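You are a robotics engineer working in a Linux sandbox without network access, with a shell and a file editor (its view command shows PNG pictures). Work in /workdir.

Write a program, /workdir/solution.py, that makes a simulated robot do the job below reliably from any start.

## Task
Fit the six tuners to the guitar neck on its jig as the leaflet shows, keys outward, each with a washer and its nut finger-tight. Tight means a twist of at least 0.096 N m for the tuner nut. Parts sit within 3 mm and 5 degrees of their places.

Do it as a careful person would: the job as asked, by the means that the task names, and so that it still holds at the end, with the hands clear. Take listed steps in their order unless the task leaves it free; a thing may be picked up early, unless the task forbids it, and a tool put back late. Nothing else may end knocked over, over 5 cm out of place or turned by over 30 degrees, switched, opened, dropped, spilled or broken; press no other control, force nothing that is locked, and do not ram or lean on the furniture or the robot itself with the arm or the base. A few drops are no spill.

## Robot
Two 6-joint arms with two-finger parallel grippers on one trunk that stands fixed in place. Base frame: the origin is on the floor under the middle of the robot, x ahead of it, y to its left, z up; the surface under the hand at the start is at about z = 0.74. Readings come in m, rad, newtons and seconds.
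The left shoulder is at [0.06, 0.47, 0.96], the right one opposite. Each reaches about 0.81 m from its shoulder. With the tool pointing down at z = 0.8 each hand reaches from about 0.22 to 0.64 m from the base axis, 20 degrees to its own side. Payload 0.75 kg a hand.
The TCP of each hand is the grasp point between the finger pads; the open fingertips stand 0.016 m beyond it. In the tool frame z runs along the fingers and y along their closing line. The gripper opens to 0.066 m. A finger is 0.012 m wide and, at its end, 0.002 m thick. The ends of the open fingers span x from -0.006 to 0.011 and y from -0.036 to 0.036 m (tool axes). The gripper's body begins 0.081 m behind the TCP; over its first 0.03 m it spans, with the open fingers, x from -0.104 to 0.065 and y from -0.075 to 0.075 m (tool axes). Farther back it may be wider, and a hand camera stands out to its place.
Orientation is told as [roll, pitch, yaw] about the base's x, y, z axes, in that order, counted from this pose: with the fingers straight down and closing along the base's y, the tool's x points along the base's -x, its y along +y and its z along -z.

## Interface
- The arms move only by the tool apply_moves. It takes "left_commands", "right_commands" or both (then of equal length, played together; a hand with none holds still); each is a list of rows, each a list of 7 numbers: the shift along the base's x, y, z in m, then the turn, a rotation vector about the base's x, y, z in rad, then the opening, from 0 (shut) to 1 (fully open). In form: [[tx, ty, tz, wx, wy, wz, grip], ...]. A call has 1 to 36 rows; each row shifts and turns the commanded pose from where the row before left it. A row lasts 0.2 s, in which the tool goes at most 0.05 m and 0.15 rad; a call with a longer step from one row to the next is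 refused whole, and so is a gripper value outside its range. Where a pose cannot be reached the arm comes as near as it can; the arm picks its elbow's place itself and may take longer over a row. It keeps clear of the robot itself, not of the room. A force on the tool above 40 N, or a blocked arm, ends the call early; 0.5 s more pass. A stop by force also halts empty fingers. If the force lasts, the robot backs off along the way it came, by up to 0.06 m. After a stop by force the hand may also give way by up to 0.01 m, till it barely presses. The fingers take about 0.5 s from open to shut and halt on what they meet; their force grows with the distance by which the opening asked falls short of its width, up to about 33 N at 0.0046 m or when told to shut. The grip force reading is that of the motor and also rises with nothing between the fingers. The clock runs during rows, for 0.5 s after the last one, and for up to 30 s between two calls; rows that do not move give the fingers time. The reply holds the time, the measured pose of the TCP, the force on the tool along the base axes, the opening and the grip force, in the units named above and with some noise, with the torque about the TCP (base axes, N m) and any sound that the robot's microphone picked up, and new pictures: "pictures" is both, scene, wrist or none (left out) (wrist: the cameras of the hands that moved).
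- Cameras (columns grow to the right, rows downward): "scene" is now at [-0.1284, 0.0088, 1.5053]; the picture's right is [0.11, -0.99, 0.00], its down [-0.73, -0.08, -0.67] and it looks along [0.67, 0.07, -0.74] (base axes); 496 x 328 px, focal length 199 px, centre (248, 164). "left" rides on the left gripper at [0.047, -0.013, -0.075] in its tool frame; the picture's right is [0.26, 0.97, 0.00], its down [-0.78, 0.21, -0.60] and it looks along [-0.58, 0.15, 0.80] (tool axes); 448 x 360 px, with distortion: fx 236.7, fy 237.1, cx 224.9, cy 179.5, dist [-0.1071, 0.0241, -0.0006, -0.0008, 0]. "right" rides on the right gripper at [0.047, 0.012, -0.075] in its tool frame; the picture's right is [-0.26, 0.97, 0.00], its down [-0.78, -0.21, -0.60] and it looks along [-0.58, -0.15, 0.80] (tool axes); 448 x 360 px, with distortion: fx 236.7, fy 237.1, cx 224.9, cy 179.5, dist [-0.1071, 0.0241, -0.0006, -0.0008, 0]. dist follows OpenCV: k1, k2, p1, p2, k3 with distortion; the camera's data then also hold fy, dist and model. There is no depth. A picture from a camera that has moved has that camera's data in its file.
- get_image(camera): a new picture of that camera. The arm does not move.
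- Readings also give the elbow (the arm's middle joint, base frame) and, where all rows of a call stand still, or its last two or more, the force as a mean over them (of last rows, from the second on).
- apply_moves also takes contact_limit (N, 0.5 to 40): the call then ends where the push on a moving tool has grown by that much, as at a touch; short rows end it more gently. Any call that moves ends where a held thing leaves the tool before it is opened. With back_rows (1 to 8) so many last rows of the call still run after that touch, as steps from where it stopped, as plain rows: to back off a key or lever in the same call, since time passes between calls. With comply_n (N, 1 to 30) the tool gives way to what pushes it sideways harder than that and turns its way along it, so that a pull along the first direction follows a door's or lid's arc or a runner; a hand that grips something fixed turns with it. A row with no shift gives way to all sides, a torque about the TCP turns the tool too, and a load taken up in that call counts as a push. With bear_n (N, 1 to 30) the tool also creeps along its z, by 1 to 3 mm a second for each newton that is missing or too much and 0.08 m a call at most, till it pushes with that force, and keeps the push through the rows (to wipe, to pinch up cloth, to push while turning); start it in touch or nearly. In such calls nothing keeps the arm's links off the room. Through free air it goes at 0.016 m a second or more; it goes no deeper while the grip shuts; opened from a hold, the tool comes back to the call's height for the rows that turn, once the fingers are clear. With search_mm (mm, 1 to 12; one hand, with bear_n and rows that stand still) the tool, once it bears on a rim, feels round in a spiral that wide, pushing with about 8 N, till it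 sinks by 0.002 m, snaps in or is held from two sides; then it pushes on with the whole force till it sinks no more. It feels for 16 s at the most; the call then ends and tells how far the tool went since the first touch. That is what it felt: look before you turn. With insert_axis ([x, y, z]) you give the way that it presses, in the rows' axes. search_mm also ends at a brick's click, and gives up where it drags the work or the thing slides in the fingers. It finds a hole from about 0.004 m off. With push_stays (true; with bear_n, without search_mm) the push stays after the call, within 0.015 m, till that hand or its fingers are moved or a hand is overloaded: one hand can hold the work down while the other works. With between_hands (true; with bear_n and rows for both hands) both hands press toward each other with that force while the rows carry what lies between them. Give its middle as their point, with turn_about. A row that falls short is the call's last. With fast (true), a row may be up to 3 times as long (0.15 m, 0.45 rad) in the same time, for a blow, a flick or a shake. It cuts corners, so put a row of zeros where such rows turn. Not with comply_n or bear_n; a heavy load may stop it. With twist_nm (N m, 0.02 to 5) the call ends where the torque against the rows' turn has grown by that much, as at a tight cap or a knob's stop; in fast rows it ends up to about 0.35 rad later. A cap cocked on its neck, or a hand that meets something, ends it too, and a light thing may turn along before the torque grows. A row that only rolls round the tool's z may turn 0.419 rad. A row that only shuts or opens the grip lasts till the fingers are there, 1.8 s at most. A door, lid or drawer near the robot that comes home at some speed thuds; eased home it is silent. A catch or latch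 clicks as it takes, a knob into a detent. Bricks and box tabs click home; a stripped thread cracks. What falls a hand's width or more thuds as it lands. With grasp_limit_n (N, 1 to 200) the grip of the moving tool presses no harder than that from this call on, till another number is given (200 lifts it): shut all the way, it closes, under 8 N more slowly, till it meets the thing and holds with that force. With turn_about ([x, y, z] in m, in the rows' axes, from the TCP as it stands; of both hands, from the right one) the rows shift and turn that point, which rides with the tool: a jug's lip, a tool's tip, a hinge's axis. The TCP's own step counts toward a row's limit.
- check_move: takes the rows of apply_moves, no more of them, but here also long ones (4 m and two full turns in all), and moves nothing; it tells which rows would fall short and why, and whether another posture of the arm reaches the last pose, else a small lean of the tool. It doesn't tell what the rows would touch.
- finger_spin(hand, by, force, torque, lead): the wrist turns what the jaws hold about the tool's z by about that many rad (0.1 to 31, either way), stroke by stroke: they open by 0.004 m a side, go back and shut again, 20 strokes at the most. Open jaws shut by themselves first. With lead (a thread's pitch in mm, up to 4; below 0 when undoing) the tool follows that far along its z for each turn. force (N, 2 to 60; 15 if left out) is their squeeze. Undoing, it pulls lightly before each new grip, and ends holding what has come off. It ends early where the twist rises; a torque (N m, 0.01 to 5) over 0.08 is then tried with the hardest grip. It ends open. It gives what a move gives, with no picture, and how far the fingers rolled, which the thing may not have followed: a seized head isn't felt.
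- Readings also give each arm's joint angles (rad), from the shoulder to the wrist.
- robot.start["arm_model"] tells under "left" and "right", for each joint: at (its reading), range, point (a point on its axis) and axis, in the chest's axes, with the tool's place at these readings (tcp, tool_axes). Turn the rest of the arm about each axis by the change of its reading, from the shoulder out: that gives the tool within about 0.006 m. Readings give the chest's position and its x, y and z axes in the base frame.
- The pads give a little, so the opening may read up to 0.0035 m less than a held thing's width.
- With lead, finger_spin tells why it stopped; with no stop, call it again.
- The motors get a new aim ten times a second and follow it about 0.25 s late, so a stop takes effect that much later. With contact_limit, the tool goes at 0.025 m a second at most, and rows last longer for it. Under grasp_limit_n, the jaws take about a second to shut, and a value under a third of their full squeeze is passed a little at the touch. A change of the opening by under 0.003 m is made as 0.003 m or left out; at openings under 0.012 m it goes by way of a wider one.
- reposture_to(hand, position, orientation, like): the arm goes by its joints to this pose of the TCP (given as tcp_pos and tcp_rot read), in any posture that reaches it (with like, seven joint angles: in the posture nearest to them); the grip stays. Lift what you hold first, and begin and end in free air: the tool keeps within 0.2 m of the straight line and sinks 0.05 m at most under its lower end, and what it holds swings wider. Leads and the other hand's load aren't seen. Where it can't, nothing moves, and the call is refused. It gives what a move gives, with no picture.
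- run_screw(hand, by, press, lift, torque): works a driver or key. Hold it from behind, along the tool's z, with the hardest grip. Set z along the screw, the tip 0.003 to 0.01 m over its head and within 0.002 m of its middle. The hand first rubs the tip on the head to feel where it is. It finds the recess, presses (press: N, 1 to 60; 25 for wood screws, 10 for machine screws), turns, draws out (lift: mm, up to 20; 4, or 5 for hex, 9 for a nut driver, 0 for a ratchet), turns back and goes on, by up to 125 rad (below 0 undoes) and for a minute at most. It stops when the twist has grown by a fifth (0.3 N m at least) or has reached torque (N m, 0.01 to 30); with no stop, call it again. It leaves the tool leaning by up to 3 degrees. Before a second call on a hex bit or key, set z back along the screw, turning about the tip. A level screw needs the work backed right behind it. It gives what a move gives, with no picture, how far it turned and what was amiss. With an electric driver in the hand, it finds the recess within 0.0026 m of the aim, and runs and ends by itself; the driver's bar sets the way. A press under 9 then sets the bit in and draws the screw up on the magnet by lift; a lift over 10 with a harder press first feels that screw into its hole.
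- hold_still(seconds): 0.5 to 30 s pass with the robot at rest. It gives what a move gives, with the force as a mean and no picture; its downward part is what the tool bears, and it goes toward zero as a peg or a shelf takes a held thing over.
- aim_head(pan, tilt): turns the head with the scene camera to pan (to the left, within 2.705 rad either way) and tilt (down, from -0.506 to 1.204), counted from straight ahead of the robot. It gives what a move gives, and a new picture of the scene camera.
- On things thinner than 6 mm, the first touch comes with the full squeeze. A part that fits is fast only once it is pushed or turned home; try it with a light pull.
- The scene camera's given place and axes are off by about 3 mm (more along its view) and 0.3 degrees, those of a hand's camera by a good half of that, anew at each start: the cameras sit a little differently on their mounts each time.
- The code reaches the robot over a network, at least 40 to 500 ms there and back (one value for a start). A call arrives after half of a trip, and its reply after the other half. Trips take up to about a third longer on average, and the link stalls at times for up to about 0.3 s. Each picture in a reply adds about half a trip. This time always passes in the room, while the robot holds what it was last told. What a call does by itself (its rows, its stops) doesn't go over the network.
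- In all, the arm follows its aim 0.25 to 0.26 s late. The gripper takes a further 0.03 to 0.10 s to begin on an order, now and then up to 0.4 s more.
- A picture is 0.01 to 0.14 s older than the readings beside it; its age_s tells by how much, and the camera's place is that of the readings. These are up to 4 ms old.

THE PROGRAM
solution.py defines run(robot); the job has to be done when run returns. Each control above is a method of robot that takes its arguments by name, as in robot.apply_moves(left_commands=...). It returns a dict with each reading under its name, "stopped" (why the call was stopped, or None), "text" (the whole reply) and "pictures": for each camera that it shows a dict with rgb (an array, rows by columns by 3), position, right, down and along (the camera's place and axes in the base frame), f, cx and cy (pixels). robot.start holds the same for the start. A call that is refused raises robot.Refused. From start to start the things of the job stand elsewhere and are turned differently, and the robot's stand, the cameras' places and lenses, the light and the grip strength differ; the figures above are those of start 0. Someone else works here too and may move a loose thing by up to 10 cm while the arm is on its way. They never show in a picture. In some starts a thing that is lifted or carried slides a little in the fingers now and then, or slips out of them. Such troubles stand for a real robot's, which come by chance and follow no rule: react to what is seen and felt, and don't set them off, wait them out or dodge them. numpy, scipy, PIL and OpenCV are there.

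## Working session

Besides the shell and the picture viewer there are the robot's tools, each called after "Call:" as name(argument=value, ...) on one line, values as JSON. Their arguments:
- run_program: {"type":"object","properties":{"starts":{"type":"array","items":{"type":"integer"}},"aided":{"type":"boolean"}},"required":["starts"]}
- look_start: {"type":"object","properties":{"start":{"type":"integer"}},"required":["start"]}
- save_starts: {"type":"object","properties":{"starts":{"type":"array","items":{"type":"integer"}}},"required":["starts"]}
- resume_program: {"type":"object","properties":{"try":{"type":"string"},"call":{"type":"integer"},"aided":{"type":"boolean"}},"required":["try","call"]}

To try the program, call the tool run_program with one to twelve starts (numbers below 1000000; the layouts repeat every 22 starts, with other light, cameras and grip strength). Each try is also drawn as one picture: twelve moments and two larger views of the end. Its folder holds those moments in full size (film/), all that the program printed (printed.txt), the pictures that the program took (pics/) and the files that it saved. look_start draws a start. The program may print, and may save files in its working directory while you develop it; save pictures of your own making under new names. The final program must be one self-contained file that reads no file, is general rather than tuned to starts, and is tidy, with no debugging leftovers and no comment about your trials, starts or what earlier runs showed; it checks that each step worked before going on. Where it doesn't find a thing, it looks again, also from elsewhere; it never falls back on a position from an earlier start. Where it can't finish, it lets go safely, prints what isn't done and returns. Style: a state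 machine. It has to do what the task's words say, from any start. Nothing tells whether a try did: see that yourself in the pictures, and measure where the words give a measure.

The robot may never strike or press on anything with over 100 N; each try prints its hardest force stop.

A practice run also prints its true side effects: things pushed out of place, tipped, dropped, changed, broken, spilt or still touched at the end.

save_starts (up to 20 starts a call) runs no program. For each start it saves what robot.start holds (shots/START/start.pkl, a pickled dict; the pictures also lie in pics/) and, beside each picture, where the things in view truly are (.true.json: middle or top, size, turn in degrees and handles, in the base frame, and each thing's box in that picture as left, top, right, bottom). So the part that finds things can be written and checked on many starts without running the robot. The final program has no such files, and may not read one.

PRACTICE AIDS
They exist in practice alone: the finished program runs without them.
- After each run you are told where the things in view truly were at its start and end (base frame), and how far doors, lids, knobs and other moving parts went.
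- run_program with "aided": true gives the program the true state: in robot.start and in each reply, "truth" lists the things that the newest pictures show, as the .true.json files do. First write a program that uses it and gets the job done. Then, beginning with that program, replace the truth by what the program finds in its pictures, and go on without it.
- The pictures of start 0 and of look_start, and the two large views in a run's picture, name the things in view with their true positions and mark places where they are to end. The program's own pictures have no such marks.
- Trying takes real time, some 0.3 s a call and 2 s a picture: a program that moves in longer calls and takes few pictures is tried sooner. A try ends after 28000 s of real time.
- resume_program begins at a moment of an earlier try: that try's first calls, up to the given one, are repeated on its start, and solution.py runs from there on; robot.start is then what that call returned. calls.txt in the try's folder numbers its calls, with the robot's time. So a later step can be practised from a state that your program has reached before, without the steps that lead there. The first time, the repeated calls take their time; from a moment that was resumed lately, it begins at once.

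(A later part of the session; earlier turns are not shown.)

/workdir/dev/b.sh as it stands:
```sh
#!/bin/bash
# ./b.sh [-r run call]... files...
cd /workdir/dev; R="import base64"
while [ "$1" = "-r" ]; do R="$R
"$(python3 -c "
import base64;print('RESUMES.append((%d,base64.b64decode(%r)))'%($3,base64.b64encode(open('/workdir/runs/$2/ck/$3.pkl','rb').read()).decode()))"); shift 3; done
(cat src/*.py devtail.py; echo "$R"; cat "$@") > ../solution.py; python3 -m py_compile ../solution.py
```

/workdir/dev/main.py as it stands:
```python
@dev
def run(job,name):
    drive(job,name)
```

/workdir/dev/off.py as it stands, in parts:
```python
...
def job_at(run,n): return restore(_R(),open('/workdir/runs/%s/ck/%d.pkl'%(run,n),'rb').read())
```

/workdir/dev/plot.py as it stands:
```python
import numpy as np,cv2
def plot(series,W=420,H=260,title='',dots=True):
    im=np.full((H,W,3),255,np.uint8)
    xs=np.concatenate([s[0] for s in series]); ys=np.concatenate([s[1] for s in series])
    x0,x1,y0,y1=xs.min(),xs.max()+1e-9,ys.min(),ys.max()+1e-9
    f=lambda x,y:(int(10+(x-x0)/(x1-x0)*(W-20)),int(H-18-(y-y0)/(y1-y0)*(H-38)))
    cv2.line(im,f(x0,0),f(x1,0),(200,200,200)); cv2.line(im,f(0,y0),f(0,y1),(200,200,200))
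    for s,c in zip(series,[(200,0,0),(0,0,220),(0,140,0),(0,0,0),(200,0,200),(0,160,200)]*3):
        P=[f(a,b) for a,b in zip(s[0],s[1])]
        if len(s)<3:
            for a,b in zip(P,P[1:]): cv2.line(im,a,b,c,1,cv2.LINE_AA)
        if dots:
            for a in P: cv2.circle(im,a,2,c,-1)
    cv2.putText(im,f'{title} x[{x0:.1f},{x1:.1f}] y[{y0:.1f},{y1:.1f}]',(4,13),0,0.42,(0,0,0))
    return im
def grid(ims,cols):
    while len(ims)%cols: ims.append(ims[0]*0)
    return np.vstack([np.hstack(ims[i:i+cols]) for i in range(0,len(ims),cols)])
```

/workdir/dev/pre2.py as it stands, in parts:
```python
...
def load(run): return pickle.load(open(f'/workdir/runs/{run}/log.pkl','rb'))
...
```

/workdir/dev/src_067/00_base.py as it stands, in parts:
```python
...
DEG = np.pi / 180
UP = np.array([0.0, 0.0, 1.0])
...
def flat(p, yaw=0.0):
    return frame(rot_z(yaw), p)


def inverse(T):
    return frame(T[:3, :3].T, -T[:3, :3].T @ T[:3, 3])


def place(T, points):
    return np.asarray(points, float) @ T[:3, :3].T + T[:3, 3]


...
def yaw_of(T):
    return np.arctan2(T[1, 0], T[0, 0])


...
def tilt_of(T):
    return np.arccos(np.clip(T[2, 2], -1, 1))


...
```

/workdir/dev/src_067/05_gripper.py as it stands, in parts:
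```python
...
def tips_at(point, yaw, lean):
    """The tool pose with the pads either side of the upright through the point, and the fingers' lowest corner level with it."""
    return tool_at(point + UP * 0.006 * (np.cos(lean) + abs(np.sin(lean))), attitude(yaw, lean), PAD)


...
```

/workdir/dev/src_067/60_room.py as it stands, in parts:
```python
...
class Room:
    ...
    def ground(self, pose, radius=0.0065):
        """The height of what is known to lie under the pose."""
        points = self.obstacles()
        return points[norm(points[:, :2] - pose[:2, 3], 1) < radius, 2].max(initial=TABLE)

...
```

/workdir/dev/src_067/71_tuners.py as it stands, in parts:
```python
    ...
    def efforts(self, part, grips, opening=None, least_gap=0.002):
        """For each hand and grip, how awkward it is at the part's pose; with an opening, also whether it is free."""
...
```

```bash
cd /workdir/dev; cat src/71_tuners.py
```

```text
    # ------------------------------------------------------------ tuners into the pockets

    def efforts(self, part, grips, opening=None, least_gap=0.002):
        """For each hand and grip, how awkward it is at the part's pose; with an opening, also whether it is free."""
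        poses = part @ grips
        margins = np.array([np.minimum(hand.margin(poses), hand.margin(raised(poses, 0.06))) for hand in self.hands])
        costs = np.where(margins > 0.01, 0.15 / (0.05 + np.abs(margins)), np.inf)
        if opening:
            shape, obstacles = Shape(opening), self.room.obstacles(apart_from=part)
            obstacles = obstacles[norm(obstacles - part[:3, 3], 1) < 0.26]
            for k in np.flatnonzero(np.isfinite(costs).any(0)):
                gap = shape.clearance(poses[k], obstacles)
                costs[:, k] += np.interp(gap - least_gap, [0, 0.004], [1, 0]) if gap > least_gap else np.inf
        return costs

    def free_places(self, part, gap):
        """Places on the bare table, amid the things that are known to stand on it, where this part could be set down."""
        room = self.room
        known = np.array([T[:2, 3] for T in (room.plate, room.neck, room.neck_place, room.board, *room.loose_tuners)] + room.used_spots)
        faces = ConvexHull(known).equations
        obstacles = room.obstacles(apart_from=part)[::3, :2]
        spots = [*lattice(steps(0.24, 0.72, 0.03), steps(-0.5, 0.2, 0.03), [0])[:, :2], part[:2, 3]]
        return [p for p in spots if (faces[:, :2] @ p + faces[:, 2]).max() < 0.01 and norm(obstacles - p, 1).min() > gap]

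    def farthest_seat(self, done):
        return max(set(range(6)) - set(done), key=lambda k: norm(self.room.seat(k)[:3, 3] - self.right.shoulder))

    def seating_costs(self):
        """How awkward each hand and grip is at the pocket; grips that failed there count as worse."""
        costs = self.efforts(self.room.seat(self.seat), TUNER_GRIPS, 0.024) + SEATING_COST
        for seat, hand, grip in self.failed_grips:
            if seat == self.seat:
                costs[self.hands.index(hand)] += [0.5 * (angle_between(G, grip) < 25 * DEG) for G in TUNER_GRIPS]
        return costs

    def detours(self, tuner, pick, seating):
        """Plans that set the tuner down where a grip that suits the pocket will do, or at least nearer to the arm."""
        def by_way_of(spot, opening=None):
            there = self.efforts(spot, TUNER_GRIPS, opening)
            onward = min((there + CARRYING_COST + seating).min(), 20 + 30 * norm(spot[:3, 3] - self.right.shoulder))
            return pick + there, REGRIP_COST + onward + 2 * apart(spot, tuner), tuner, spot

        spots = [flat([*p, TABLE], yaw) for p in self.free_places(tuner, 0.05) for yaw in np.arange(0, 360, 30) * DEG + p.sum() * 50]
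        rough = sorted(map(by_way_of, spots), key=lambda plan: plan[0].min() + plan[1])
        return [by_way_of(plan[3], 0.032) for plan in rough[:24:3]]

    def adopt(self, plans, grips=TUNER_GRIPS):
        """Take the best of the plans: (costs by hand and grip, further cost, the tuner, where to set it down if at all)."""
        plans = [plan for plan in plans if np.isfinite(plan[0].min())]
        if not plans:
            raise Trouble("no tuner can be reached")
        costs, _, self.tuner, self.spot = min(plans, key=lambda plan: plan[0].min() + plan[1])
        hand, grip = np.unravel_index(costs.argmin(), costs.shape)
        self.hand, self.grip = self.hands[hand], grips[grip]
        trace("plan", self.hand.name, self.tuner[:2, 3] * 1e3, "lean", TUNER_LEANS[grip] if grips is TUNER_GRIPS else "-", "az", TUNER_AZIMUTHS[grip], "cost", round(costs.min(), 2), "seat", self.seat, "spot", None if self.spot is None else self.spot[:2, 3] * 1e3)

    def choose_tuner(self):
        """Choose a tuner and a grip that puts it into the next pocket, or else a place from which that can be done."""
        room = self.room
        if not room.loose_tuners:
            return self.search_tuners
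        self.seat = self.farthest_seat(room.seated)
        seating = self.seating_costs()
        for room.leaflet_shape in LEAFLET_SHAPES:
            picks = [self.efforts(T, TUNER_GRIPS, 0.032) + CARRYING_COST for T in room.loose_tuners]
            if np.isfinite(picks).any():
                break
        room.leaflet_shape = LEAFLET_SHAPES[0]
        plans = [(pick + seating, 0, T, None) for pick, T in zip(picks, room.loose_tuners)]
        if min(plan[0].min() for plan in plans) > seating.min() + REGRIP_COST:
            for pick, T in zip(picks, room.loose_tuners):
                plans += self.detours(T, pick, seating)
        self.adopt(plans)
        return self.pick_tuner

    def forget(self, tuner):
        self.room.used_spots.append(tuner[:2, 3])
        self.room.loose_tuners = [T for T in self.room.loose_tuners if apart(T, tuner) > 0.018]

    def pick_tuner(self):
        room, hand, planned = self.room, self.hand, self.tuner
        view = self.look_at(place(planned, [0.012, 0, 0.01]), 0.17, [hand], asides=(0, 22))
        self.forget(planned)
        self.last_held = planned[:2, 3]
        self.note_tuners(view)
        tuner = min(room.loose_tuners, key=lambda T: apart(T, planned), default=None)
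        if tuner is None or apart(tuner, planned) > 0.012 or angle_between(tuner, planned) > 10 * DEG:
            trace("tuner not at its place")
            return self.search_tuners
        hand.grip = 0.03 / FULL_OPENING
        hand.travel(raised(tuner @ self.grip, 0.03))
        good_view = (tuner @ self.grip @ hand.mount)[2, 2] < -0.4
        if good_view:
            fit = Fit(hand.look(), whole_tuner_outline, tuner, spread(3, 0.3, 0.1, 5))
            trace("near", fit.count, round(fit.share, 2), (fit.pose[:3, 3] - tuner[:3, 3]) * 1e3)
            if fit.share < 0.45:
                return self.choose_tuner
            tuner = level(fit.pose, TABLE)
        self.forget(tuner)
        if not self.grip_tuner(tuner):
            return self.search_tuners
        if good_view:
            tuner = Fit(hand.look(), whole_tuner_outline, tuner, spread(2, 0.1, 0.5, 2), (4, 2.5, 1.5, 1.5)).pose
        self.hold("tuner", tuner, 0.003)
        self.tuner = level(tuner, TABLE)
        return self.seat_tuner if self.spot is None else self.set_tuner_down

    def grip_tuner(self, tuner):
        """Come down round the bush and shut the jaws; tells whether they hold it."""
        hand = self.hand
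        hand.go(tuner @ self.grip, 0.008)
        trace("descent", hand.error(tuner @ self.grip, PINCH) * 1e3)
        if norm(hand.error(tuner @ self.grip, PINCH)[:2]) < 0.012:
            hand.settle(tuner @ self.grip, PINCH)
            hand.set_opening(0, grasp_limit_n=FULL_GRIP)
            if 0.0045 < hand.opening < 0.0105:
                return True
        trace("bad grip", hand.opening)
        self.let_go(hand, 0.03)
        return False

    def hold(self, cargo, part, least_opening):
        self.cargo, self.held, self.least_opening = cargo, inverse(self.hand.pose) @ part, least_opening

    def let_go(self, hand, opening, rise=0.03):
        if self.cargo:
            self.cargo, self.last_held = None, self.hand.pose[:2, 3]
        hand.set_opening(opening)
        hand.go(raised(hand.pose, rise), 0.01)

    def carry(self, goal, height):
        self.hand.travel(goal, height)
        self.check_grip()

    def check_grip(self):
        if self.hand.opening < self.least_opening:
            raise Lost("a part slipped out of the fingers")

    def set_tuner_down(self):
        hand = self.hand
        goal = self.spot @ inverse(self.held)
        self.carry(raised(goal, 0.016), CLEAR_LEVEL + 0.02)
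        hand.settle(raised(goal, 0.013), self.held[:3, 3], across=3 * MM, height=3 * MM, angle=2 * DEG)
        hand.touch_down(goal, self.held[:3, 3], 0.003)
        hand.ease()
        self.check_grip()
        self.room.loose_tuners.append(level(hand.pose @ self.held, TABLE))
        self.let_go(hand, 0.026)
        return self.choose_tuner

    def seat_tuner(self):
        """Tip the tuner towards the pocket's corner that is nearest to the shoulder, and line it up by a picture of both."""
        room, hand = self.room, self.hand
        rim = raised(room.seat(self.seat), POCKET_DEPTH)
        self.inward = unit((hand.shoulder - rim[:3, 3]) * [1, 1, 0])
        tipped = rim @ frame(rot(np.cross(UP, np.sign(self.inward @ rim[:3, :3])) * TIP_IN))
        hover = UP * 0.010 - self.inward * 0.013
        self.carry(moved(tipped @ inverse(self.held), hover), CLEAR_LEVEL + 0.02)
        for turn in range(5):
            view = hand.look()
            if turn == 0:
                guesses = [hand.pose @ self.held @ flat((0, 0, 0), yaw * DEG) for yaw in (0, -8, 8)]
                fit = best_fit(view, whole_tuner_outline, guesses, spread(0.5, 0.2, 0.4, 2.5))
                trace("in hand", fit.count, round(fit.share, 2), (inverse(guesses[0]) @ fit.pose)[:3, 3] * 1e3, rotvec((inverse(guesses[0]) @ fit.pose)[:3, :3]) / DEG)
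                if fit.share < 0.42:
                    return self.withdraw_tuner
                if fit.share > 0.55 and fit.count > 35:
                    self.held = inverse(hand.pose) @ fit.pose
            self.goal = self.see_plate(view) @ inverse(room.plate) @ tipped @ inverse(self.held)
            twist = rotvec(self.goal[:3, :3] @ hand.pose[:3, :3].T)
            if abs(twist[2]) < 0.7 * DEG and norm(twist[:2]) < 1.3 * DEG:
                break
            hand.go(moved(self.goal, hover))
            self.check_grip()
        return self.slide_tuner

    def see_plate(self, view):
        return Fit(view, plate_outline, self.room.plate, spread(1, 1, 0.1, 0.1), (4, 3, 2, 1.5)).pose

    def slide_tuner(self):
        """Dip the low corner into the pocket and draw it gently along the rim until both walls hold it."""
        hand, foot, inward = self.hand, self.held[:3, 3], self.inward
        side, way = np.cross(UP, inward), inward - UP
        hand.settle(moved(self.goal, UP * 0.009 - inward * 0.013), foot, across=1.5 * MM, height=1.5 * MM, angle=np.pi)
        for _ in range(2):
            hand.nudge(way * 2 * MM + 0.7 * side * (side @ hand.error(self.goal, foot)), foot)
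        offsets = []
        for sway, strength in ((0, 0.6), (0, 1), *[(1, 1), (-1, 1)] * 5):
            hand.press((inward * DRAG_FORCE - UP * DRAG_WEIGHT) * strength + side * sway * SWAY_FORCE, foot, way + side * sway)
            offsets.append(-hand.error(self.goal, foot))
            if offsets[-1] @ inward > 0.006 or abs(offsets[-1] @ side) > 0.014:
                return self.withdraw_tuner
            if len(offsets) > 3 and norm((offsets[-1] - offsets[-2])[:2]) < 1.3 * MM and offsets[-1] @ inward > -0.004:
                break
        return self.right_tuner

    def right_tuner(self):
        """Press the tuner down into the corner and set it upright there."""
        hand, foot = self.hand, self.held[:3, 3]
        hand.press(self.inward * 0.6 - UP * 1.5, foot, -UP)
        push = hand.give(foot) @ (self.inward * 0.5 - UP * 2.5)
        upright = flat(place(hand.pose, foot), yaw_of(self.room.seat(self.seat))) @ inverse(self.held)
        hand.follow([moved(T, push) for T in between(hand.pose, upright, 0.0008)])
        depth = hand.error(self.goal, foot)[2]
        hand.follow([moved(upright, -hand.error(upright, foot))], since=moved(upright, push))
        self.check_grip()
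        trace("sunk %.1f" % (depth * 1e3))
        if depth < 1.5 * MM:
            return self.withdraw_tuner
        self.let_go(hand, 0.024)
        return self.check_tuner

    def withdraw_tuner(self):
        """A tuner that didn't go in has turned in the fingers, so it is set down and gripped afresh."""
        self.hand.go(raised(self.hand.pose, 0.014), 0.005)
        self.failed_grips.append((self.seat, self.hand, self.grip))
        self.spot = self.tuner
        return self.set_tuner_down

    def seat_in(self, view, index):
        return self.see_plate(view) @ inverse(self.room.plate) @ self.room.seat(index)

    def check_tuner(self):
        """Look at the tuner aslant and from above."""
        room, hand = self.room, self.hand
        room.seated.append(self.seat)
        hand.set_opening(0.045)
        views = [hand.look(), self.look_at(place(room.seat(self.seat), UP * 0.02), 0.14, [hand])]
        trace("truth", [(t['tilt'], t['foot_top_z']) for t in truths(self.robot, 'tuner') if apart(flat(t['centre']), room.seat(self.seat) @ flat([0.0145, 0, 0])) < 0.02])
        if all([sits_flat(view, self.seat_in(view, self.seat)) for view in views]):
            return self.next_step
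        self.failed_grips.append((self.seat, hand, self.grip))
        return self.take_tuner_out

    def check_tuners(self):
        """Make sure that no tuner has been disturbed before the neck goes on."""
        view = self.look_at(self.room.plate[:3, 3], 0.18)
        for self.seat in range(6):
            if not sits_flat(view, self.seat_in(view, self.seat)):
                near = self.look_at(place(self.room.seat(self.seat), UP * 0.02), 0.14)
                if not sits_flat(near, self.seat_in(near, self.seat)):
                    return self.take_tuner_out
        self.room.tuners_checked = True
        return self.find_neck

    def take_tuner_out(self):
        """See where a tuner stands askew in its pocket."""
        room = self.room
        view = self.look_at(place(room.seat(self.seat), UP * 0.02), 0.14)
        seat = self.seat_in(view, self.seat)
        shift, likeness = find_post(view, seat, 0.011)
        room.seated.remove(self.seat)
        trace("post", shift * 1e3, likeness)
        self.tuner, self.last_held = moved(seat, shift * 0.58 + UP * 0.002), seat[:2, 3]
        return self.fetch_tuner if likeness > 0.25 else self.search_tuners

    def plan_righting(self, tuner):
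        """Plan to take a lying tuner from above and to tip it up so far that it drops onto its base."""
        post, bush = tuner[:3, 2], place(tuner, UP * 0.027)
        tips = np.r_[bush[:2], max(bush[2] - 0.006, self.room.ground(flat(bush), 0.018) + 0.0015)]
        along = np.arctan2(post[1], post[0])
        grips = inverse(tuner) @ np.array([tips_at(tips, along + turn, side * lean * DEG)
                                           for turn, side in ((0, 1), (np.pi, -1)) for lean in range(0, 50, 6)])
        picks, shape = self.efforts(tuner, grips, 0.022, 0.001), Shape(0.026)
        spots = [flat([*p, TABLE], yaw) for p in self.free_places(tuner, 0.05) for yaw in np.arange(0, 360, 30) * DEG + p.sum() * 50]
        plans = []
        for tilt in np.array([0, 10, 20, 28]) * DEG:
            rest = resting(rot(unit(np.cross(post, UP)) * (tilt_of(tuner) - tilt)) @ tuner[:3, :3])
            costs = picks + [0 if shape.lowest(rest @ G) > 0.006 else np.inf for G in grips]
            if np.isfinite(costs.min()):
                rough = sorted(spots, key=lambda spot: (costs + self.efforts(spot @ rest, grips)).min() + 2 * apart(spot, tuner))
                plans += [(costs + self.efforts(spot @ rest, grips, 0.03), 8 * tilt ** 2, tuner, spot @ rest) for spot in rough[:90:3]]
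        self.adopt(plans, grips)

    def fetch_tuner(self):
        """Grip a tuner that stands askew or has fallen over, to set it upright on the table."""
        tuner, self.seat = self.tuner, self.farthest_seat(self.room.seated)
        self.failed_strays.append(tuner)
        if tilt_of(tuner) > 50 * DEG:
            self.plan_righting(tuner)
        else:
            self.adopt(self.detours(tuner, self.efforts(tuner, TUNER_GRIPS, 0.026) + 3 * CARRYING_COST, self.seating_costs()))
        hand = self.take(self.hand)
        hand.grip = 0.023 / FULL_OPENING
        hand.travel(raised(tuner @ self.grip, 0.03))
        if not self.grip_tuner(tuner):
            return self.search_tuners
        self.failed_strays.pop()
        self.hold("tuner", tuner, 0.003)
        hand.go(raised(hand.pose, 0.014), 0.005)
        return self.set_tuner_down
```

```bash
cd /workdir/dev; cat src/60_room.py; sed -n 1,60p src/40_tuner.py
```

```text
# ---------------------------------------------------------------- what stands where

STAND_POINTS = np.vstack([lattice([STAND_FRONT + 0.008], steps(-0.7, 0.7, 0.008), steps(0.77, STAND_TOP + 0.008, 0.012)),
                          lattice([0.08, 0.11, 0.14], steps(-0.7, 0.7, 0.02), [STAND_TOP + 0.008])])


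def leaflet_points(margin):
    half_width, height = np.add(LEAFLET_SIZE, margin)
    return np.array([[LEAFLET_SLOPE * z - margin, y, z] for y in steps(-half_width, half_width, 0.012) for z in steps(0, height, 0.012)])


LEAFLET_SHAPES = [leaflet_points(margin) for margin in (0.008, 0.004, 0, -0.004)]


class Room:
    """The last seen poses of the things on the table."""

    def __init__(self):
        self.plate = self.leaflet = self.neck = self.neck_place = self.board = None
        self.leaflet_shape = LEAFLET_SHAPES[0]
        self.loose_tuners = []
        self.used_spots = []
        self.tuners_checked = self.neck_on = False
        self.seated, self.washers, self.nuts, self.tight = [], [], [], []
        self.rings = [Ring(kind, peg) for kind in (WASHER, NUT) for peg in kind.pegs]

    def set_board(self, pose):
        self.board = pose
        for ring in self.rings:
            if ring.peg is not None:
                ring.pose = pose @ flat(ring.peg)

    def seat(self, index):
        """The pose of a tuner in its pocket, key outward."""
        return self.plate @ flat(SEATS[index] - UP * POCKET_DEPTH, 0 if SEATS[index, 0] > 0 else np.pi)

    def tuners(self):
        return self.loose_tuners + [self.seat(k) for k in self.seated]

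    def ground(self, pose, radius=0.0065):
        """The height of what is known to lie under the pose."""
        points = self.obstacles()
        return points[norm(points[:, :2] - pose[:2, 3], 1) < radius, 2].max(initial=TABLE)

    def obstacles(self, apart_from=None):
        """Points on everything that the gripper must not touch, leaving out the part at the given pose and what lies under it."""
        things = [(np.eye(4), STAND_POINTS), (self.plate, JIG_POINTS), (self.leaflet, self.leaflet_shape),
                  (self.neck, NECK_POINTS), (self.board, BOARD_POINTS)]
        parts = [(T, TUNER_POINTS) for T in self.tuners()]
        parts += [(self.seat(k), cylinder(WASHER_RADIUS, WASHER_TOP, TIGHT_NUT_TOP)) for k in self.tight]
        parts += [(ring.pose, ring.kind.body) for ring in self.rings if ring.pose is not None]
        things += [(T, points) for T, points in parts if apart_from is None or apart(T, apart_from) > 0.008]
        points = np.vstack([place(T, points) for T, points in things if T is not None])
        if self.neck_on and apart_from is not None and apart(apart_from, self.plate) < 0.06:
            points = points[points[:, 2] > self.neck[2, 3] + MM]
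        elif apart_from is not None:
            points = points[norm(points[:, :2] - apart_from[:2, 3], 1) > 0.009]
        return points


def apart(A, B):
    return norm(A[:2, 3] - B[:2, 3])


# ---------------------------------------------------------------- the tuners
# A tuner's frame stands at the foot of its post, with the key along +x.

PINCH = np.array([0.003, 0, 0.008])
BODY, BODY_TOP = rectangle(-0.0096, 0.0096, -0.0106, 0.0106), 0.0114
BUSH_RADIUS, BUSH_TOP, POST_RADIUS, POST_TOP = 0.0049, 0.033, 0.0028, 0.0433
KEY_MIDDLE, KEY_TOP = 0.0307, 0.011
KEY = np.array([[KEY_MIDDLE + 0.0083 * np.sign(c) * abs(c) ** 0.725, 0.01055 * np.sign(s) * abs(s) ** 0.725]
                for c, s in circle((0, 0, 0), 1, 28)[0][:, :2]])
TUNER_BASE_POINTS = np.vstack([lattice(steps(-0.01, 0.01, 0.004), steps(-0.011, 0.011, 0.004), [0.012]),
                               lattice(steps(0.022, 0.039, 0.004), steps(-0.0105, 0.0105, 0.004), [KEY_TOP])])
TUNER_POINTS = np.vstack([TUNER_BASE_POINTS, cylinder(BUSH_RADIUS, 0.018, 0.024), cylinder(BUSH_RADIUS, 0.028, BUSH_TOP),
                          cylinder(POST_RADIUS, 0.038, POST_TOP)])
TUNER_SOLIDS = [prism(BODY, 0, BODY_TOP), cylinder(BUSH_RADIUS, BODY_TOP, BUSH_TOP), cylinder(POST_RADIUS, BUSH_TOP, POST_TOP),
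                cylinder(0.002, 0.0096, 0.0225)[:, ::-1] + UP * 0.008, prism(KEY, 0.005, KEY_TOP)]


def resting(R):
    """The pose of a tuner that has these axes and rests on the origin."""
    return frame(R, -np.r_[R[:2] @ [0.01, 0, 0.015], (np.vstack(TUNER_SOLIDS) @ R[2]).min()])


TUNER_RESTS = [resting(np.eye(3))] + [resting(rot(np.array(axis) * angle * DEG))
                                      for axis in ((1, 0, 0), (-1, 0, 0), (0, -1, 0)) for angle in (90, 105)]


def in_sight(view, T, points, solids, margin=1):
    """Which of the points lie clear of the solids' outlines in the picture."""
    cover = sum(view.silhouette(place(T, solid), margin) for solid in solids).astype(np.float32)
    return sample(cover, view.project(place(T, points))) < 0.01


def tuner_outline(view, T):
    points, tangents, normals = polygon(KEY, KEY_TOP, 1, 0.25)
    wall = facing(view, T, points, normals)
    parts = [((points, tangents, normals), ~wall, 1.0), ((points, tangents, normals), wall, 0.3),
             (polygon(BODY, BODY_TOP, 0.0015), True, 0.6)]
    solids = [cylinder(BUSH_RADIUS, BODY_TOP, BUSH_TOP), cylinder(POST_RADIUS, BUSH_TOP, POST_TOP),
              prism(rectangle(0.01, 0.0225, -0.002, 0.002), 0.007, 0.011)]
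    edges = []
    for (points, tangents, normals), chosen, weight in parts:
        keep = chosen & in_sight(view, T, points, solids)
        edges.append(Edges(view.blue, points[keep], tangents[keep], -normals[keep], 10, weight))
    return edges


def flanks(view, T, centre, radius, low, high):
    """The two lines along which the camera's rays graze an upright cylinder."""
    aside = np.cross(UP, unit((place(inverse(T), view.eye) - centre) * [1, 1, 0]))
    axis = centre + steps(low, high, 0.0007)[:, None] * UP
    return joined([(axis + side * radius, np.tile(UP, (len(axis), 1)), np.tile(side, (len(axis), 1))) for side in (aside, -aside)])


def post_edges(view, T, foot=np.zeros(3)):
    return joined([circle(foot + UP * POST_TOP, POST_RADIUS - 0.0004, 20), flanks(view, T, foot, POST_RADIUS, 0.036, POST_TOP - MM)])


def posts_outline(view, T):
    return [Edges(view.rgb, *joined([post_edges(view, T, seat - UP * POCKET_DEPTH) for seat in SEATS]), 14)]
```

```bash
cd /workdir/dev; ./b.sh main.py; cat off.py; cat > /tmp/a.py <<'E'
exec(open('off.py').read())
job,name=job_at('067_start123',148)
print(name, job.tuner[:3,3], tilt_of(job.tuner)/DEG, job.tuner[:3,:3].round(2))
r=job.room
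print('plate',r.plate[:3,3],'leaflet',r.leaflet[:3,3],yaw_of(r.leaflet)/DEG)
print(job.left.shoulder,job.right.shoulder)
tuner=job.tuner
post, bush = tuner[:3, 2], place(tuner, UP * 0.027)
tips = np.r_[bush[:2], max(bush[2] - 0.006, r.ground(flat(bush), 0.018) + 0.0015)]
along = np.arctan2(post[1], post[0])
grips = inverse(tuner) @ np.array([tips_at(tips, along + turn, side * lean * DEG) for turn, side in ((0, 1), (np.pi, -1)) for lean in range(-48, 50, 6)])
print(np.round(job.efforts(tuner,grips),1))
print(np.round(job.efforts(tuner,grips,0.022,0.001),1))
E
python3 /tmp/a.py 2>&1 | tail -30
```

```text
# offline restore of a checkpoint
import glob,pickle,sys
exec(''.join(open(_f).read() for _f in sorted(glob.glob('/workdir/dev/src/*.py')))+open('/workdir/dev/devtail.py').read())
from plot import plot,grid
class _R:
    n=0; log=[]
def job_at(run,n): return restore(_R(),open('/workdir/runs/%s/ck/%d.pkl'%(run,n),'rb').read())
Traceback (most recent call last):
  File "/tmp/a.py", line 1, in <module>
    exec(open('off.py').read())
    ~~~~^^^^^^^^^^^^^^^^^^^^^^^
  File "<string>", line 4, in <module>
ModuleNotFoundError: No module named 'plot'
```

View /workdir/runs/067_start123/film.png

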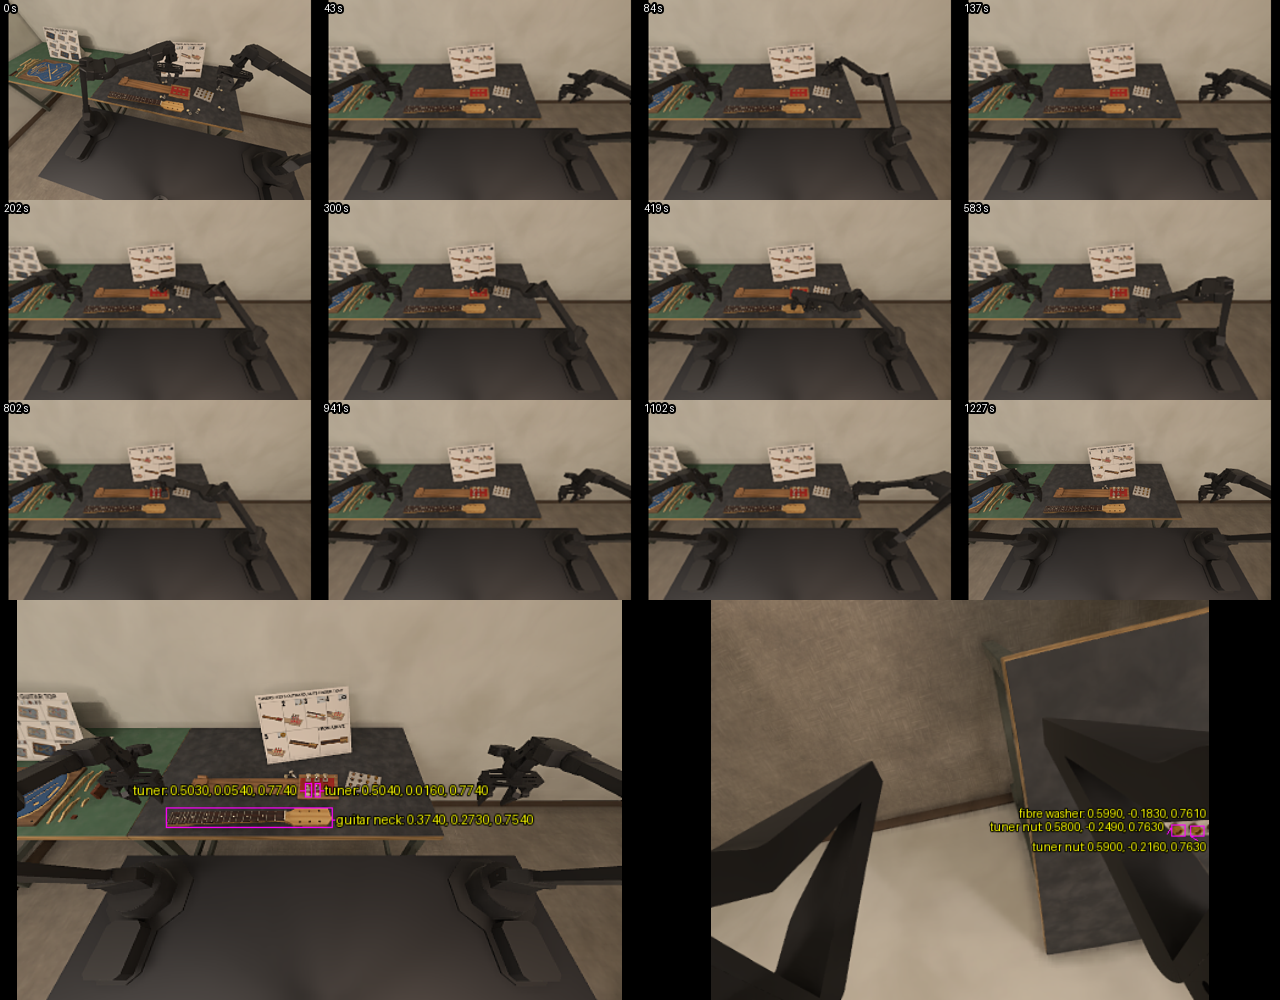

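```bash
cd /workdir/dev; export PYTHONPATH=/workdir/dev; python3 /tmp/a.py 2>&1 | tail -30; cat src/05_gripper.py | head -90
```

```text
Traceback (most recent call last):
  File "/tmp/a.py", line 1, in <module>
    exec(open('off.py').read())
    ~~~~^^^^^^^^^^^^^^^^^^^^^^^
  File "<string>", line 3, in <module>
  File "<string>", line 6, in <module>
ModuleNotFoundError: No module named 'cv2'
# ---------------------------------------------------------------- the gripper's shape (tool frame)

TIP_X, TIP_Z = (-0.0025, 0.0094), 0.0152
PAD = np.array([0.0034, 0, 0.0092])
FULL_OPENING, FULL_GRIP = 0.066, 200
HAND_BODY = [prism(rectangle(-0.035, 0.035, -0.080, 0.080), -0.2, -0.060),
             prism(rectangle(0.030, 0.067, -0.040, 0.040), -0.105, -0.075),
             prism(rectangle(-0.110, -0.030, -0.040, 0.040), -0.145, -0.092)]


def tips_at(point, yaw, lean):
    """The tool pose with the pads either side of the upright through the point, and the fingers' lowest corner level with it."""
    return tool_at(point + UP * 0.006 * (np.cos(lean) + abs(np.sin(lean))), attitude(yaw, lean), PAD)


def tips_on(point, yaw, lean):
    """The tool pose with the lowest half millimetre of the fingertips either side of the point."""
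    inset = min(0.0006 / max(abs(np.tan(lean)), 1e-3), 0.006) * (-1 if lean < 0 else 1)
    return tool_at(point + rot_z(yaw)[:, 0] * inset, attitude(yaw, lean), [TIP_X[int(lean < 0)], 0, TIP_Z])


def finger_hull(side, opening):
    half = opening / 2
    corners = []
    for back, low, high, thick in ((0, 0, 0, 0.003), (0.02, -0.0072, 0.0035, 0.0115), (0.045, -0.0165, 0.011, 0.024),
                                   (0.066, -0.0245, 0.019, 0.045)):
        corners += [[x, side * (half + y), TIP_Z - back]
                    for x in (TIP_X[0] + low, TIP_X[1] + high) for y in (0.109 * back, thick)]
    return np.array(corners)


class Shape:
    """The gripper at one opening, as convex solids."""

    def __init__(self, opening):
        solids = [finger_hull(-1, opening), finger_hull(1, opening), *HAND_BODY]
        self.corners = np.vstack(solids)
        self.faces = [np.unique(ConvexHull(solid).equations.round(6), axis=0) for solid in solids]

    def lowest(self, T):
        return place(T, self.corners)[:, 2].min()

    def clearance(self, T, points):
        """The least gap to the table and to the given points; negative where they overlap."""
        local = place(inverse(T), points)
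        local = local[(np.abs(local - [-0.02, 0, -0.09]) < [0.105, 0.095, 0.125]).all(1)]
        gaps = [(local @ faces[:, :3].T + faces[:, 3]).max(1).min(initial=0.015) for faces in self.faces]
        return min(self.lowest(T) - TABLE, *gaps)


OPEN_HAND = Shape(FULL_OPENING)
```

```bash
cd /workdir/dev; cp /tmp/a.py z1.py; python3 z1.py 2>&1 | tail -30
```

```text
pick_tuner [ 0.34 -0.09  0.74] 0.0 [[ 0.78 -0.63  0.  ]
 [ 0.63  0.78  0.  ]
 [ 0.    0.    1.  ]]
plate [0.54 0.02 0.76] leaflet [0.74 0.04 0.74] 13.0
[0.06 0.47 0.96] [ 0.06 -0.47  0.96]
[[0.6 0.7 1.2 inf inf inf inf inf inf inf inf inf inf inf inf inf inf 0.6 0.6 0.9 1.9 inf inf inf inf inf inf inf inf inf inf inf inf inf]
 [0.2 0.3 0.3 0.3 0.3 0.3 0.2 0.2 0.2 0.2 0.2 0.2 0.3 0.3 0.5 0.7 1.4 0.2 0.3 0.3 0.3 0.3 0.3 0.2 0.2 0.2 0.2 0.3 0.3 0.3 0.3 0.4 0.6 1.2]]
[[0.6 0.7 1.2 inf inf inf inf inf inf inf inf inf inf inf inf inf inf inf inf inf 1.9 inf inf inf inf inf inf inf inf inf inf inf inf inf]
 [0.2 0.3 0.3 0.3 0.3 0.3 0.2 0.2 0.2 0.2 0.2 0.2 0.3 0.3 0.5 0.7 1.4 inf inf inf 0.3 0.3 0.3 0.2 0.2 0.2 0.2 0.3 0.3 0.3 0.3 0.4 0.6 1.2]]
```

```bash
cd /workdir/dev; cat > z1.py <<'E'
exec(open('off.py').read())
import sys
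job,name=job_at(sys.argv[1],int(sys.argv[2]))
tuner=job.failed_strays[0]
np.set_printoptions(precision=3,linewidth=200)
print(name, tuner[:3,3], tilt_of(tuner)/DEG, tuner[:3,:3].round(2))
r=job.room
print('plate',r.plate[:3,3],'leaflet',r.leaflet[:3,3],yaw_of(r.leaflet)/DEG)
post, bush = tuner[:3, 2], place(tuner, UP * 0.027)
tips = np.r_[bush[:2], max(bush[2] - 0.006, r.ground(flat(bush), 0.018) + 0.0015)]
print('bush',bush,'tips',tips)
along = np.arctan2(post[1], post[0])
print('along',along/DEG)
for turn, side in ((0, 1), (np.pi, -1)):
  grips = inverse(tuner) @ np.array([tips_at(tips, along + turn, side * lean * DEG)  for lean in range(-48, 50, 6)])
  print(np.round(job.efforts(tuner,grips),1))
  print(np.round(job.efforts(tuner,grips,0.022,0.001),1))
E
python3 z1.py 067_start123 148 2>&1 | tail -30; grep -n "TROUBLE" ../runs/060_start104/out.txt | head -5
```

```text
pick_tuner [0.624 0.14  0.751] 90.9388606425759 [[-0.63 -0.01 -0.77]
 [ 0.77  0.03 -0.63]
 [ 0.03 -1.   -0.02]]
plate [0.543 0.017 0.756] leaflet [0.739 0.041 0.74 ] 13.0
bush [0.603 0.123 0.751] tips [0.603 0.123 0.753]
along -140.71896302087083
[[inf inf inf inf inf inf inf inf inf inf inf inf inf inf inf inf inf]
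 [inf inf inf inf inf inf inf inf inf inf inf inf inf inf inf inf inf]]
[[inf inf inf inf inf inf inf inf inf inf inf inf inf inf inf inf inf]
 [inf inf inf inf inf inf inf inf inf inf inf inf inf inf inf inf inf]]
[[inf inf inf inf inf inf inf inf inf inf inf inf inf inf inf inf inf]
 [inf inf inf inf inf inf inf inf inf inf inf inf inf inf inf inf inf]]
[[inf inf inf inf inf inf inf inf inf inf inf inf inf inf inf inf inf]
 [inf inf inf inf inf inf inf inf inf inf inf inf inf inf inf inf inf]]
53:!! TROUBLE Trouble the hand met something 144
123:!! TROUBLE Lost a part slipped out of the fingers 316
140:!! TROUBLE Trouble no tuner can be reached 346
```

```bash
cd /workdir/dev; cat > z2.py <<'E'
import pickle,sys,numpy as np
for run,p in (('067_start110',(0.57,-0.08)),('067_start21',(0.52,0.03))):
    L=pickle.load(open('/workdir/runs/'+run+'/log.pkl','rb')); last=None
    for n,e in enumerate(L):
        for x in e[2].get('truth') or []:
            if x['name'] in('fibre washer',) and np.hypot(x['centre'][0]-p[0],x['centre'][1]-p[1])<0.014 and x['centre'][2]<0.79:
                k=(tuple(x['centre']),x['tilt'])
                if k!=last: print(run,n,k)
                last=k
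E
python3 z2.py | head -40; grep -n "check_washer\|press_washer\|after\|plan_strokes" ../runs/067_start110/out.txt | cut -c1-150 | head -40
```

```text
067_start110 654 ((0.57, -0.082, 0.789), 10)
067_start110 655 ((0.57, -0.084, 0.788), 9)
067_start110 656 ((0.571, -0.084, 0.789), 9)
067_start110 657 ((0.571, -0.083, 0.789), 9)
067_start110 658 ((0.57, -0.082, 0.789), 9)
067_start110 659 ((0.569, -0.083, 0.783), 28)
067_start110 691 ((0.569, -0.083, 0.783), 27)
067_start110 697 ((0.569, -0.083, 0.783), 28)
067_start110 713 ((0.569, -0.083, 0.783), 27)
067_start110 730 ((0.568, -0.083, 0.783), 24)
067_start110 739 ((0.568, -0.083, 0.782), 24)
067_start110 740 ((0.568, -0.084, 0.779), 0)
067_start110 763 ((0.569, -0.084, 0.779), 0)
067_start110 764 ((0.568, -0.084, 0.779), 0)
067_start110 831 ((0.568, -0.085, 0.779), 0)
067_start110 842 ((0.568, -0.085, 0.779), 1)
067_start110 843 ((0.568, -0.085, 0.779), 0)
067_start110 847 ((0.568, -0.084, 0.779), 0)
067_start110 892 ((0.569, -0.084, 0.779), 1)
067_start110 893 ((0.568, -0.084, 0.779), 0)
067_start110 902 ((0.569, -0.084, 0.779), 0)
067_start110 903 ((0.568, -0.084, 0.779), 0)
067_start110 942 ((0.568, -0.084, 0.78), 1)
067_start110 943 ((0.568, -0.084, 0.779), 0)
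067_start110 1255 ((0.568, -0.084, 0.78), 1)
067_start110 1256 ((0.568, -0.084, 0.779), 0)
067_start110 1299 ((0.568, -0.083, 0.779), 0)
067_start110 1303 ((0.568, -0.084, 0.779), 0)
067_start110 1374 ((0.569, -0.084, 0.779), 0)
067_start110 1388 ((0.568, -0.084, 0.779), 0)
067_start110 1401 ((0.569, -0.085, 0.779), 0)
067_start110 1402 ((0.568, -0.084, 0.779), 0)
067_start110 1427 ((0.568, -0.084, 0.779), 1)
067_start110 1428 ((0.568, -0.084, 0.779), 0)
067_start110 2030 ((0.568, -0.084, 0.779), 1)
067_start110 2031 ((0.568, -0.084, 0.779), 0)
067_start110 2074 ((0.568, -0.084, 0.779), 1)
067_start110 2075 ((0.568, -0.084, 0.779), 0)
067_start21 582 ((0.516, 0.027, 0.789), 4)
067_start21 583 ((0.516, 0.027, 0.789), 3)
189:== check_washer [441]
191:after 0 [([0.518, -0.122, 0.779], 0)]
208:== check_washer [473]
210:after 0 [([0.518, -0.045, 0.779], 0)]
227:== check_washer [509]
229:after 0 [([0.518, -0.083, 0.779], 0)]
246:== check_washer [544]
248:after 0 [([0.568, -0.122, 0.779], 0)]
265:== check_washer [605]
267:after 0 [([0.568, -0.045, 0.783], 30)]
284:== check_washer [660]
286:after 0 [([0.569, -0.083, 0.783], 28)]
304:== plan_strokes [705]
369:== plan_strokes [829]
491:== plan_strokes [1018]
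682:== plan_strokes [1309]
885:== plan_strokes [1649]
1077:== plan_strokes [1982]
```

```bash
cd /workdir/runs; grep -n -A22 "TROUBLE Lost" 067_start112/out.txt | cut -c1-170 | head -34;  echo; grep -n -B3 -A25 "TROUBLE Trouble the hand met something 296" 067_start121/out.txt | cut -c1-170 | head -50
```

```text
241:!! TROUBLE Lost a part slipped out of the fingers 678
242-== recover [678]
243-== search_tuners [680]
244-[(625.0, -246.0, 165), (664.0, -130.0, -60)]
245-== choose_tuner [683]
246-plan right [ 625.05 -245.8 ] lean 22 az 70 cost 0.64 seat 4 spot [300.  -62.5]
247-== pick_tuner [683]
248-near 88 0.82 [ 0.19 -1.17 -0.01]
249-descent [-0.13  0.73  0.64]
250-== set_tuner_down [693]
251-    down 8 [ 2.5  -0.76  2.91] 4
252-== choose_tuner [707]
253-plan left [300.95 -65.48] lean 12 az 100 cost 0.77 seat 4 spot None
254-== pick_tuner [707]
255-near 73 0.71 [-0.06  0.6  -0.11]
256-descent [ 3.07  1.35 -0.65]
257-== seat_tuner [718]
258-in hand 45 0.68 [0.38 0.09 0.02] [ 0.07 -0.22 -6.14]
259-== slide_tuner [723]
260-== withdraw_tuner [731]
261-== set_tuner_down [732]
262-    down 6 [ 0.75 -0.68  1.13] 2
263-== choose_tuner [744]

151-  neck 0.78 [-178.98  -99.22  -16.06] [ 0.2   0.06 -7.89] vs guess [-0.42  0.06 -0.06] op 47.2 [1.8, -4.4, -11.4]
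152-plate 0.7153558052434457 [-0.22  0.63 -0.09] [-0.04  0.02 -0.13]
153-   [296] apply_moves stopped: stopped in row 2 (left hand): the force on the tool passed its limit at 40 N (the readings are from after the stop) (hand on the o
154:!! TROUBLE Trouble the hand met something 296
155-== recover [296]
156-== set_cargo_down [296]
157-== set_neck_down [296]
158-    down 7 [1.15 0.06 1.15] 2
159-== next_step [308]
160-== find_neck [308]
161-relocate 0.89 [ 3.96 -0.05  0.83] 0.278934139998594
162-== check_tuners [311]
163-sits 63 0.82 [-0.72 -1.08 -0.28] -0.47 [ 4.99 -4.01  0.  ] 1.72
164-sits 110 0.83 [-0.61 -0.33 -0.17] 0.89 [-0.25 -0.5  -0.  ] 0.89
165-sits 86 0.69 [ 0.26 -0.9  -0.2 ] 0.69 [ 3.01  2.49 -0.  ] 1.23
166-sits 108 0.84 [-0.57 -1.11 -0.17] 0.81 [-0.75 -0.75  0.  ] 0.81
167-sits 81 0.63 [ 0.22 -1.1  -0.12] 0.96 [-0.5 -1.   0. ] 0.96
168-sits 115 0.85 [-0.59 -1.23 -0.11] 0.71 [ 9.51  4.97 -0.  ] 0.82
169-sits 92 0.67 [ 0.39 -0.9  -0.09] 0.99 [-0. -1.  0.] 0.99
170-== find_neck [315]
171-relocate 0.93 [0.33 0.1  0.6 ] -0.012393285491800295
172-== pick_neck [317]
173-neck grip [0] [255.71 109.67 764.  ]
174-  neck 0.93 [-174.86 -100.1   -22.29] [ 0.38  0.1  -7.49] vs guess [-0.17 -0.25  0.71] op 58.9 [1.7, -0.3, 3.4]
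175-  neck 0.94 [-175.22  -99.93  -22.23] [ 0.24 -0.01 -7.49] vs guess [-0.53 -0.07  0.77] op 47.0 [1.2, -0.3, 6.4]
176-== carry_neck [325]
177-  neck 0.84 [-176.89  -95.17  -19.64] [ 0.88  0.51 -7.46] vs guess [ 0.33 -0.15  2.41] op 47.0 [0.7, -1.2, -11.8]
178-plate 0.7222222222222222 [ 0.04  0.77 -0.11] [-0.02  0.02 -0.13]
179-== align_neck [331]
```

```bash
cd /workdir/runs; sed -n 260,304p 067_start110/out.txt | cut -c1-170; grep -h -A1 "^after" 067_start*/out.txt | grep -v "^--" | paste - - | awk '{print $2,$6,$7,$9}' | sort | uniq -c | sort -k2,2 -k3,3 | awk '{print}' | head -60
```

```text
in hand 43 0.93 [-2.02 -0.13 -0.55] [-2.61 -2.31  0.05] [([0.569, -0.047, 0.804], 7)]
  posts 34 0.61 [ 0.12  0.39 -0.04]
in hand 44 0.96 [-0.12 -0.06  0.26] [-1.7  -0.39 -0.03] [([0.57, -0.045, 0.801], 7)]
  posts 34 0.62 [ 0.32  0.44 -0.08]
  settled [ 0.42 -0.34  0.49]
== check_washer [605]
  posts 113 0.56 [-0.05 -0.48 -0.81]
after 0 [([0.568, -0.045, 0.783], 30)]
washer 0.89
flat 27 0.69 [ 0.1   1.18 27.59]
== next_step [607]
== choose_ring [607]
relocate 1.0 [-0.3  -0.8  -1.56] -0.18700040786001584
plan washer 2 right [ 653.79 -309.51] lean 22 yaws -122 240 cost 2.36 peg 
== pick_ring [609]
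near 39 0.64 [ 0.22 -0.45 -0.45] [-0.03 -0.21  0.12]
  shut 15 [-1.57  0.42  0.02] op 16.4 [([0.648, -0.307, 0.762], 8)]
  lifted [-0.52 -0.17  8.14] op 16.4 [([0.648, -0.307, 0.77], 8)] [0.752]
== place_ring [634]
in hand 39 0.91 [-3.11 -0.13 -1.12] [-2.11 -2.57 -0.18] [([0.569, -0.085, 0.806], 9)]
  posts 56 0.58 [ 0.07  0.3  -0.44]
in hand 40 0.91 [-0.11 -0.11  0.23] [-0.81 -2.89  0.15] [([0.57, -0.083, 0.8], 9)]
  posts 50 0.57 [ 0.79  0.07 -0.24]
  settled [-0.04 -0.51  0.65]
== check_washer [660]
  posts 78 0.44 [ 0.55 -0.25 -0.49]
after 0 [([0.569, -0.083, 0.783], 28)]
washer 1.00
flat 35 0.9 [-0.41  0.29 27.6 ]
== next_step [662]
== choose_ring [662]
relocate 1.0 [-0.29 -0.36 -1.62] -0.08047252444695774
plan nut 5 right [ 618.41 -342.76] lean -12 yaws -2 40 cost 1.24 peg 
== pick_ring [664]
near 66 0.85 [-0.67  0.08 -0.17] [-0.14  0.36 -0.02]
  shut 9 [ 0.54 -0.41  0.54] op 13.7 [([0.613, -0.338, 0.763], 0)]
  lifted [0.74 0.2  8.95] op 13.7 [([0.614, -0.338, 0.772], 1)] [0.752]
== place_ring [677]
in hand 38 0.79 [ 0.    0.06 -0.08] [ 0.27 -0.21 -0.08] [([0.516, -0.121, 0.807], 1)]
  posts 33 0.8 [-0.4  -0.4  -0.15]
in hand 39 0.81 [-0.05  0.09 -0.04] [-3.4  -1.1  -4.05] [([0.519, -0.123, 0.801], 1)]
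  posts 30 0.75 [-0.22 -0.07 -0.07]
  settled [0.32 0.1  0.87]
  down to 0.0 op 13.7
== plan_strokes [705]
     51 0 0)] washer 
      5 0 28)] washer 
      6 0 29)] washer 
      4 0 30)] washer 
      2 0 33)] washer 
      9 1 0)] washer 
      2 2 0)] washer 
      1 3 0)] washer 
      1 4 0)] washer 
```

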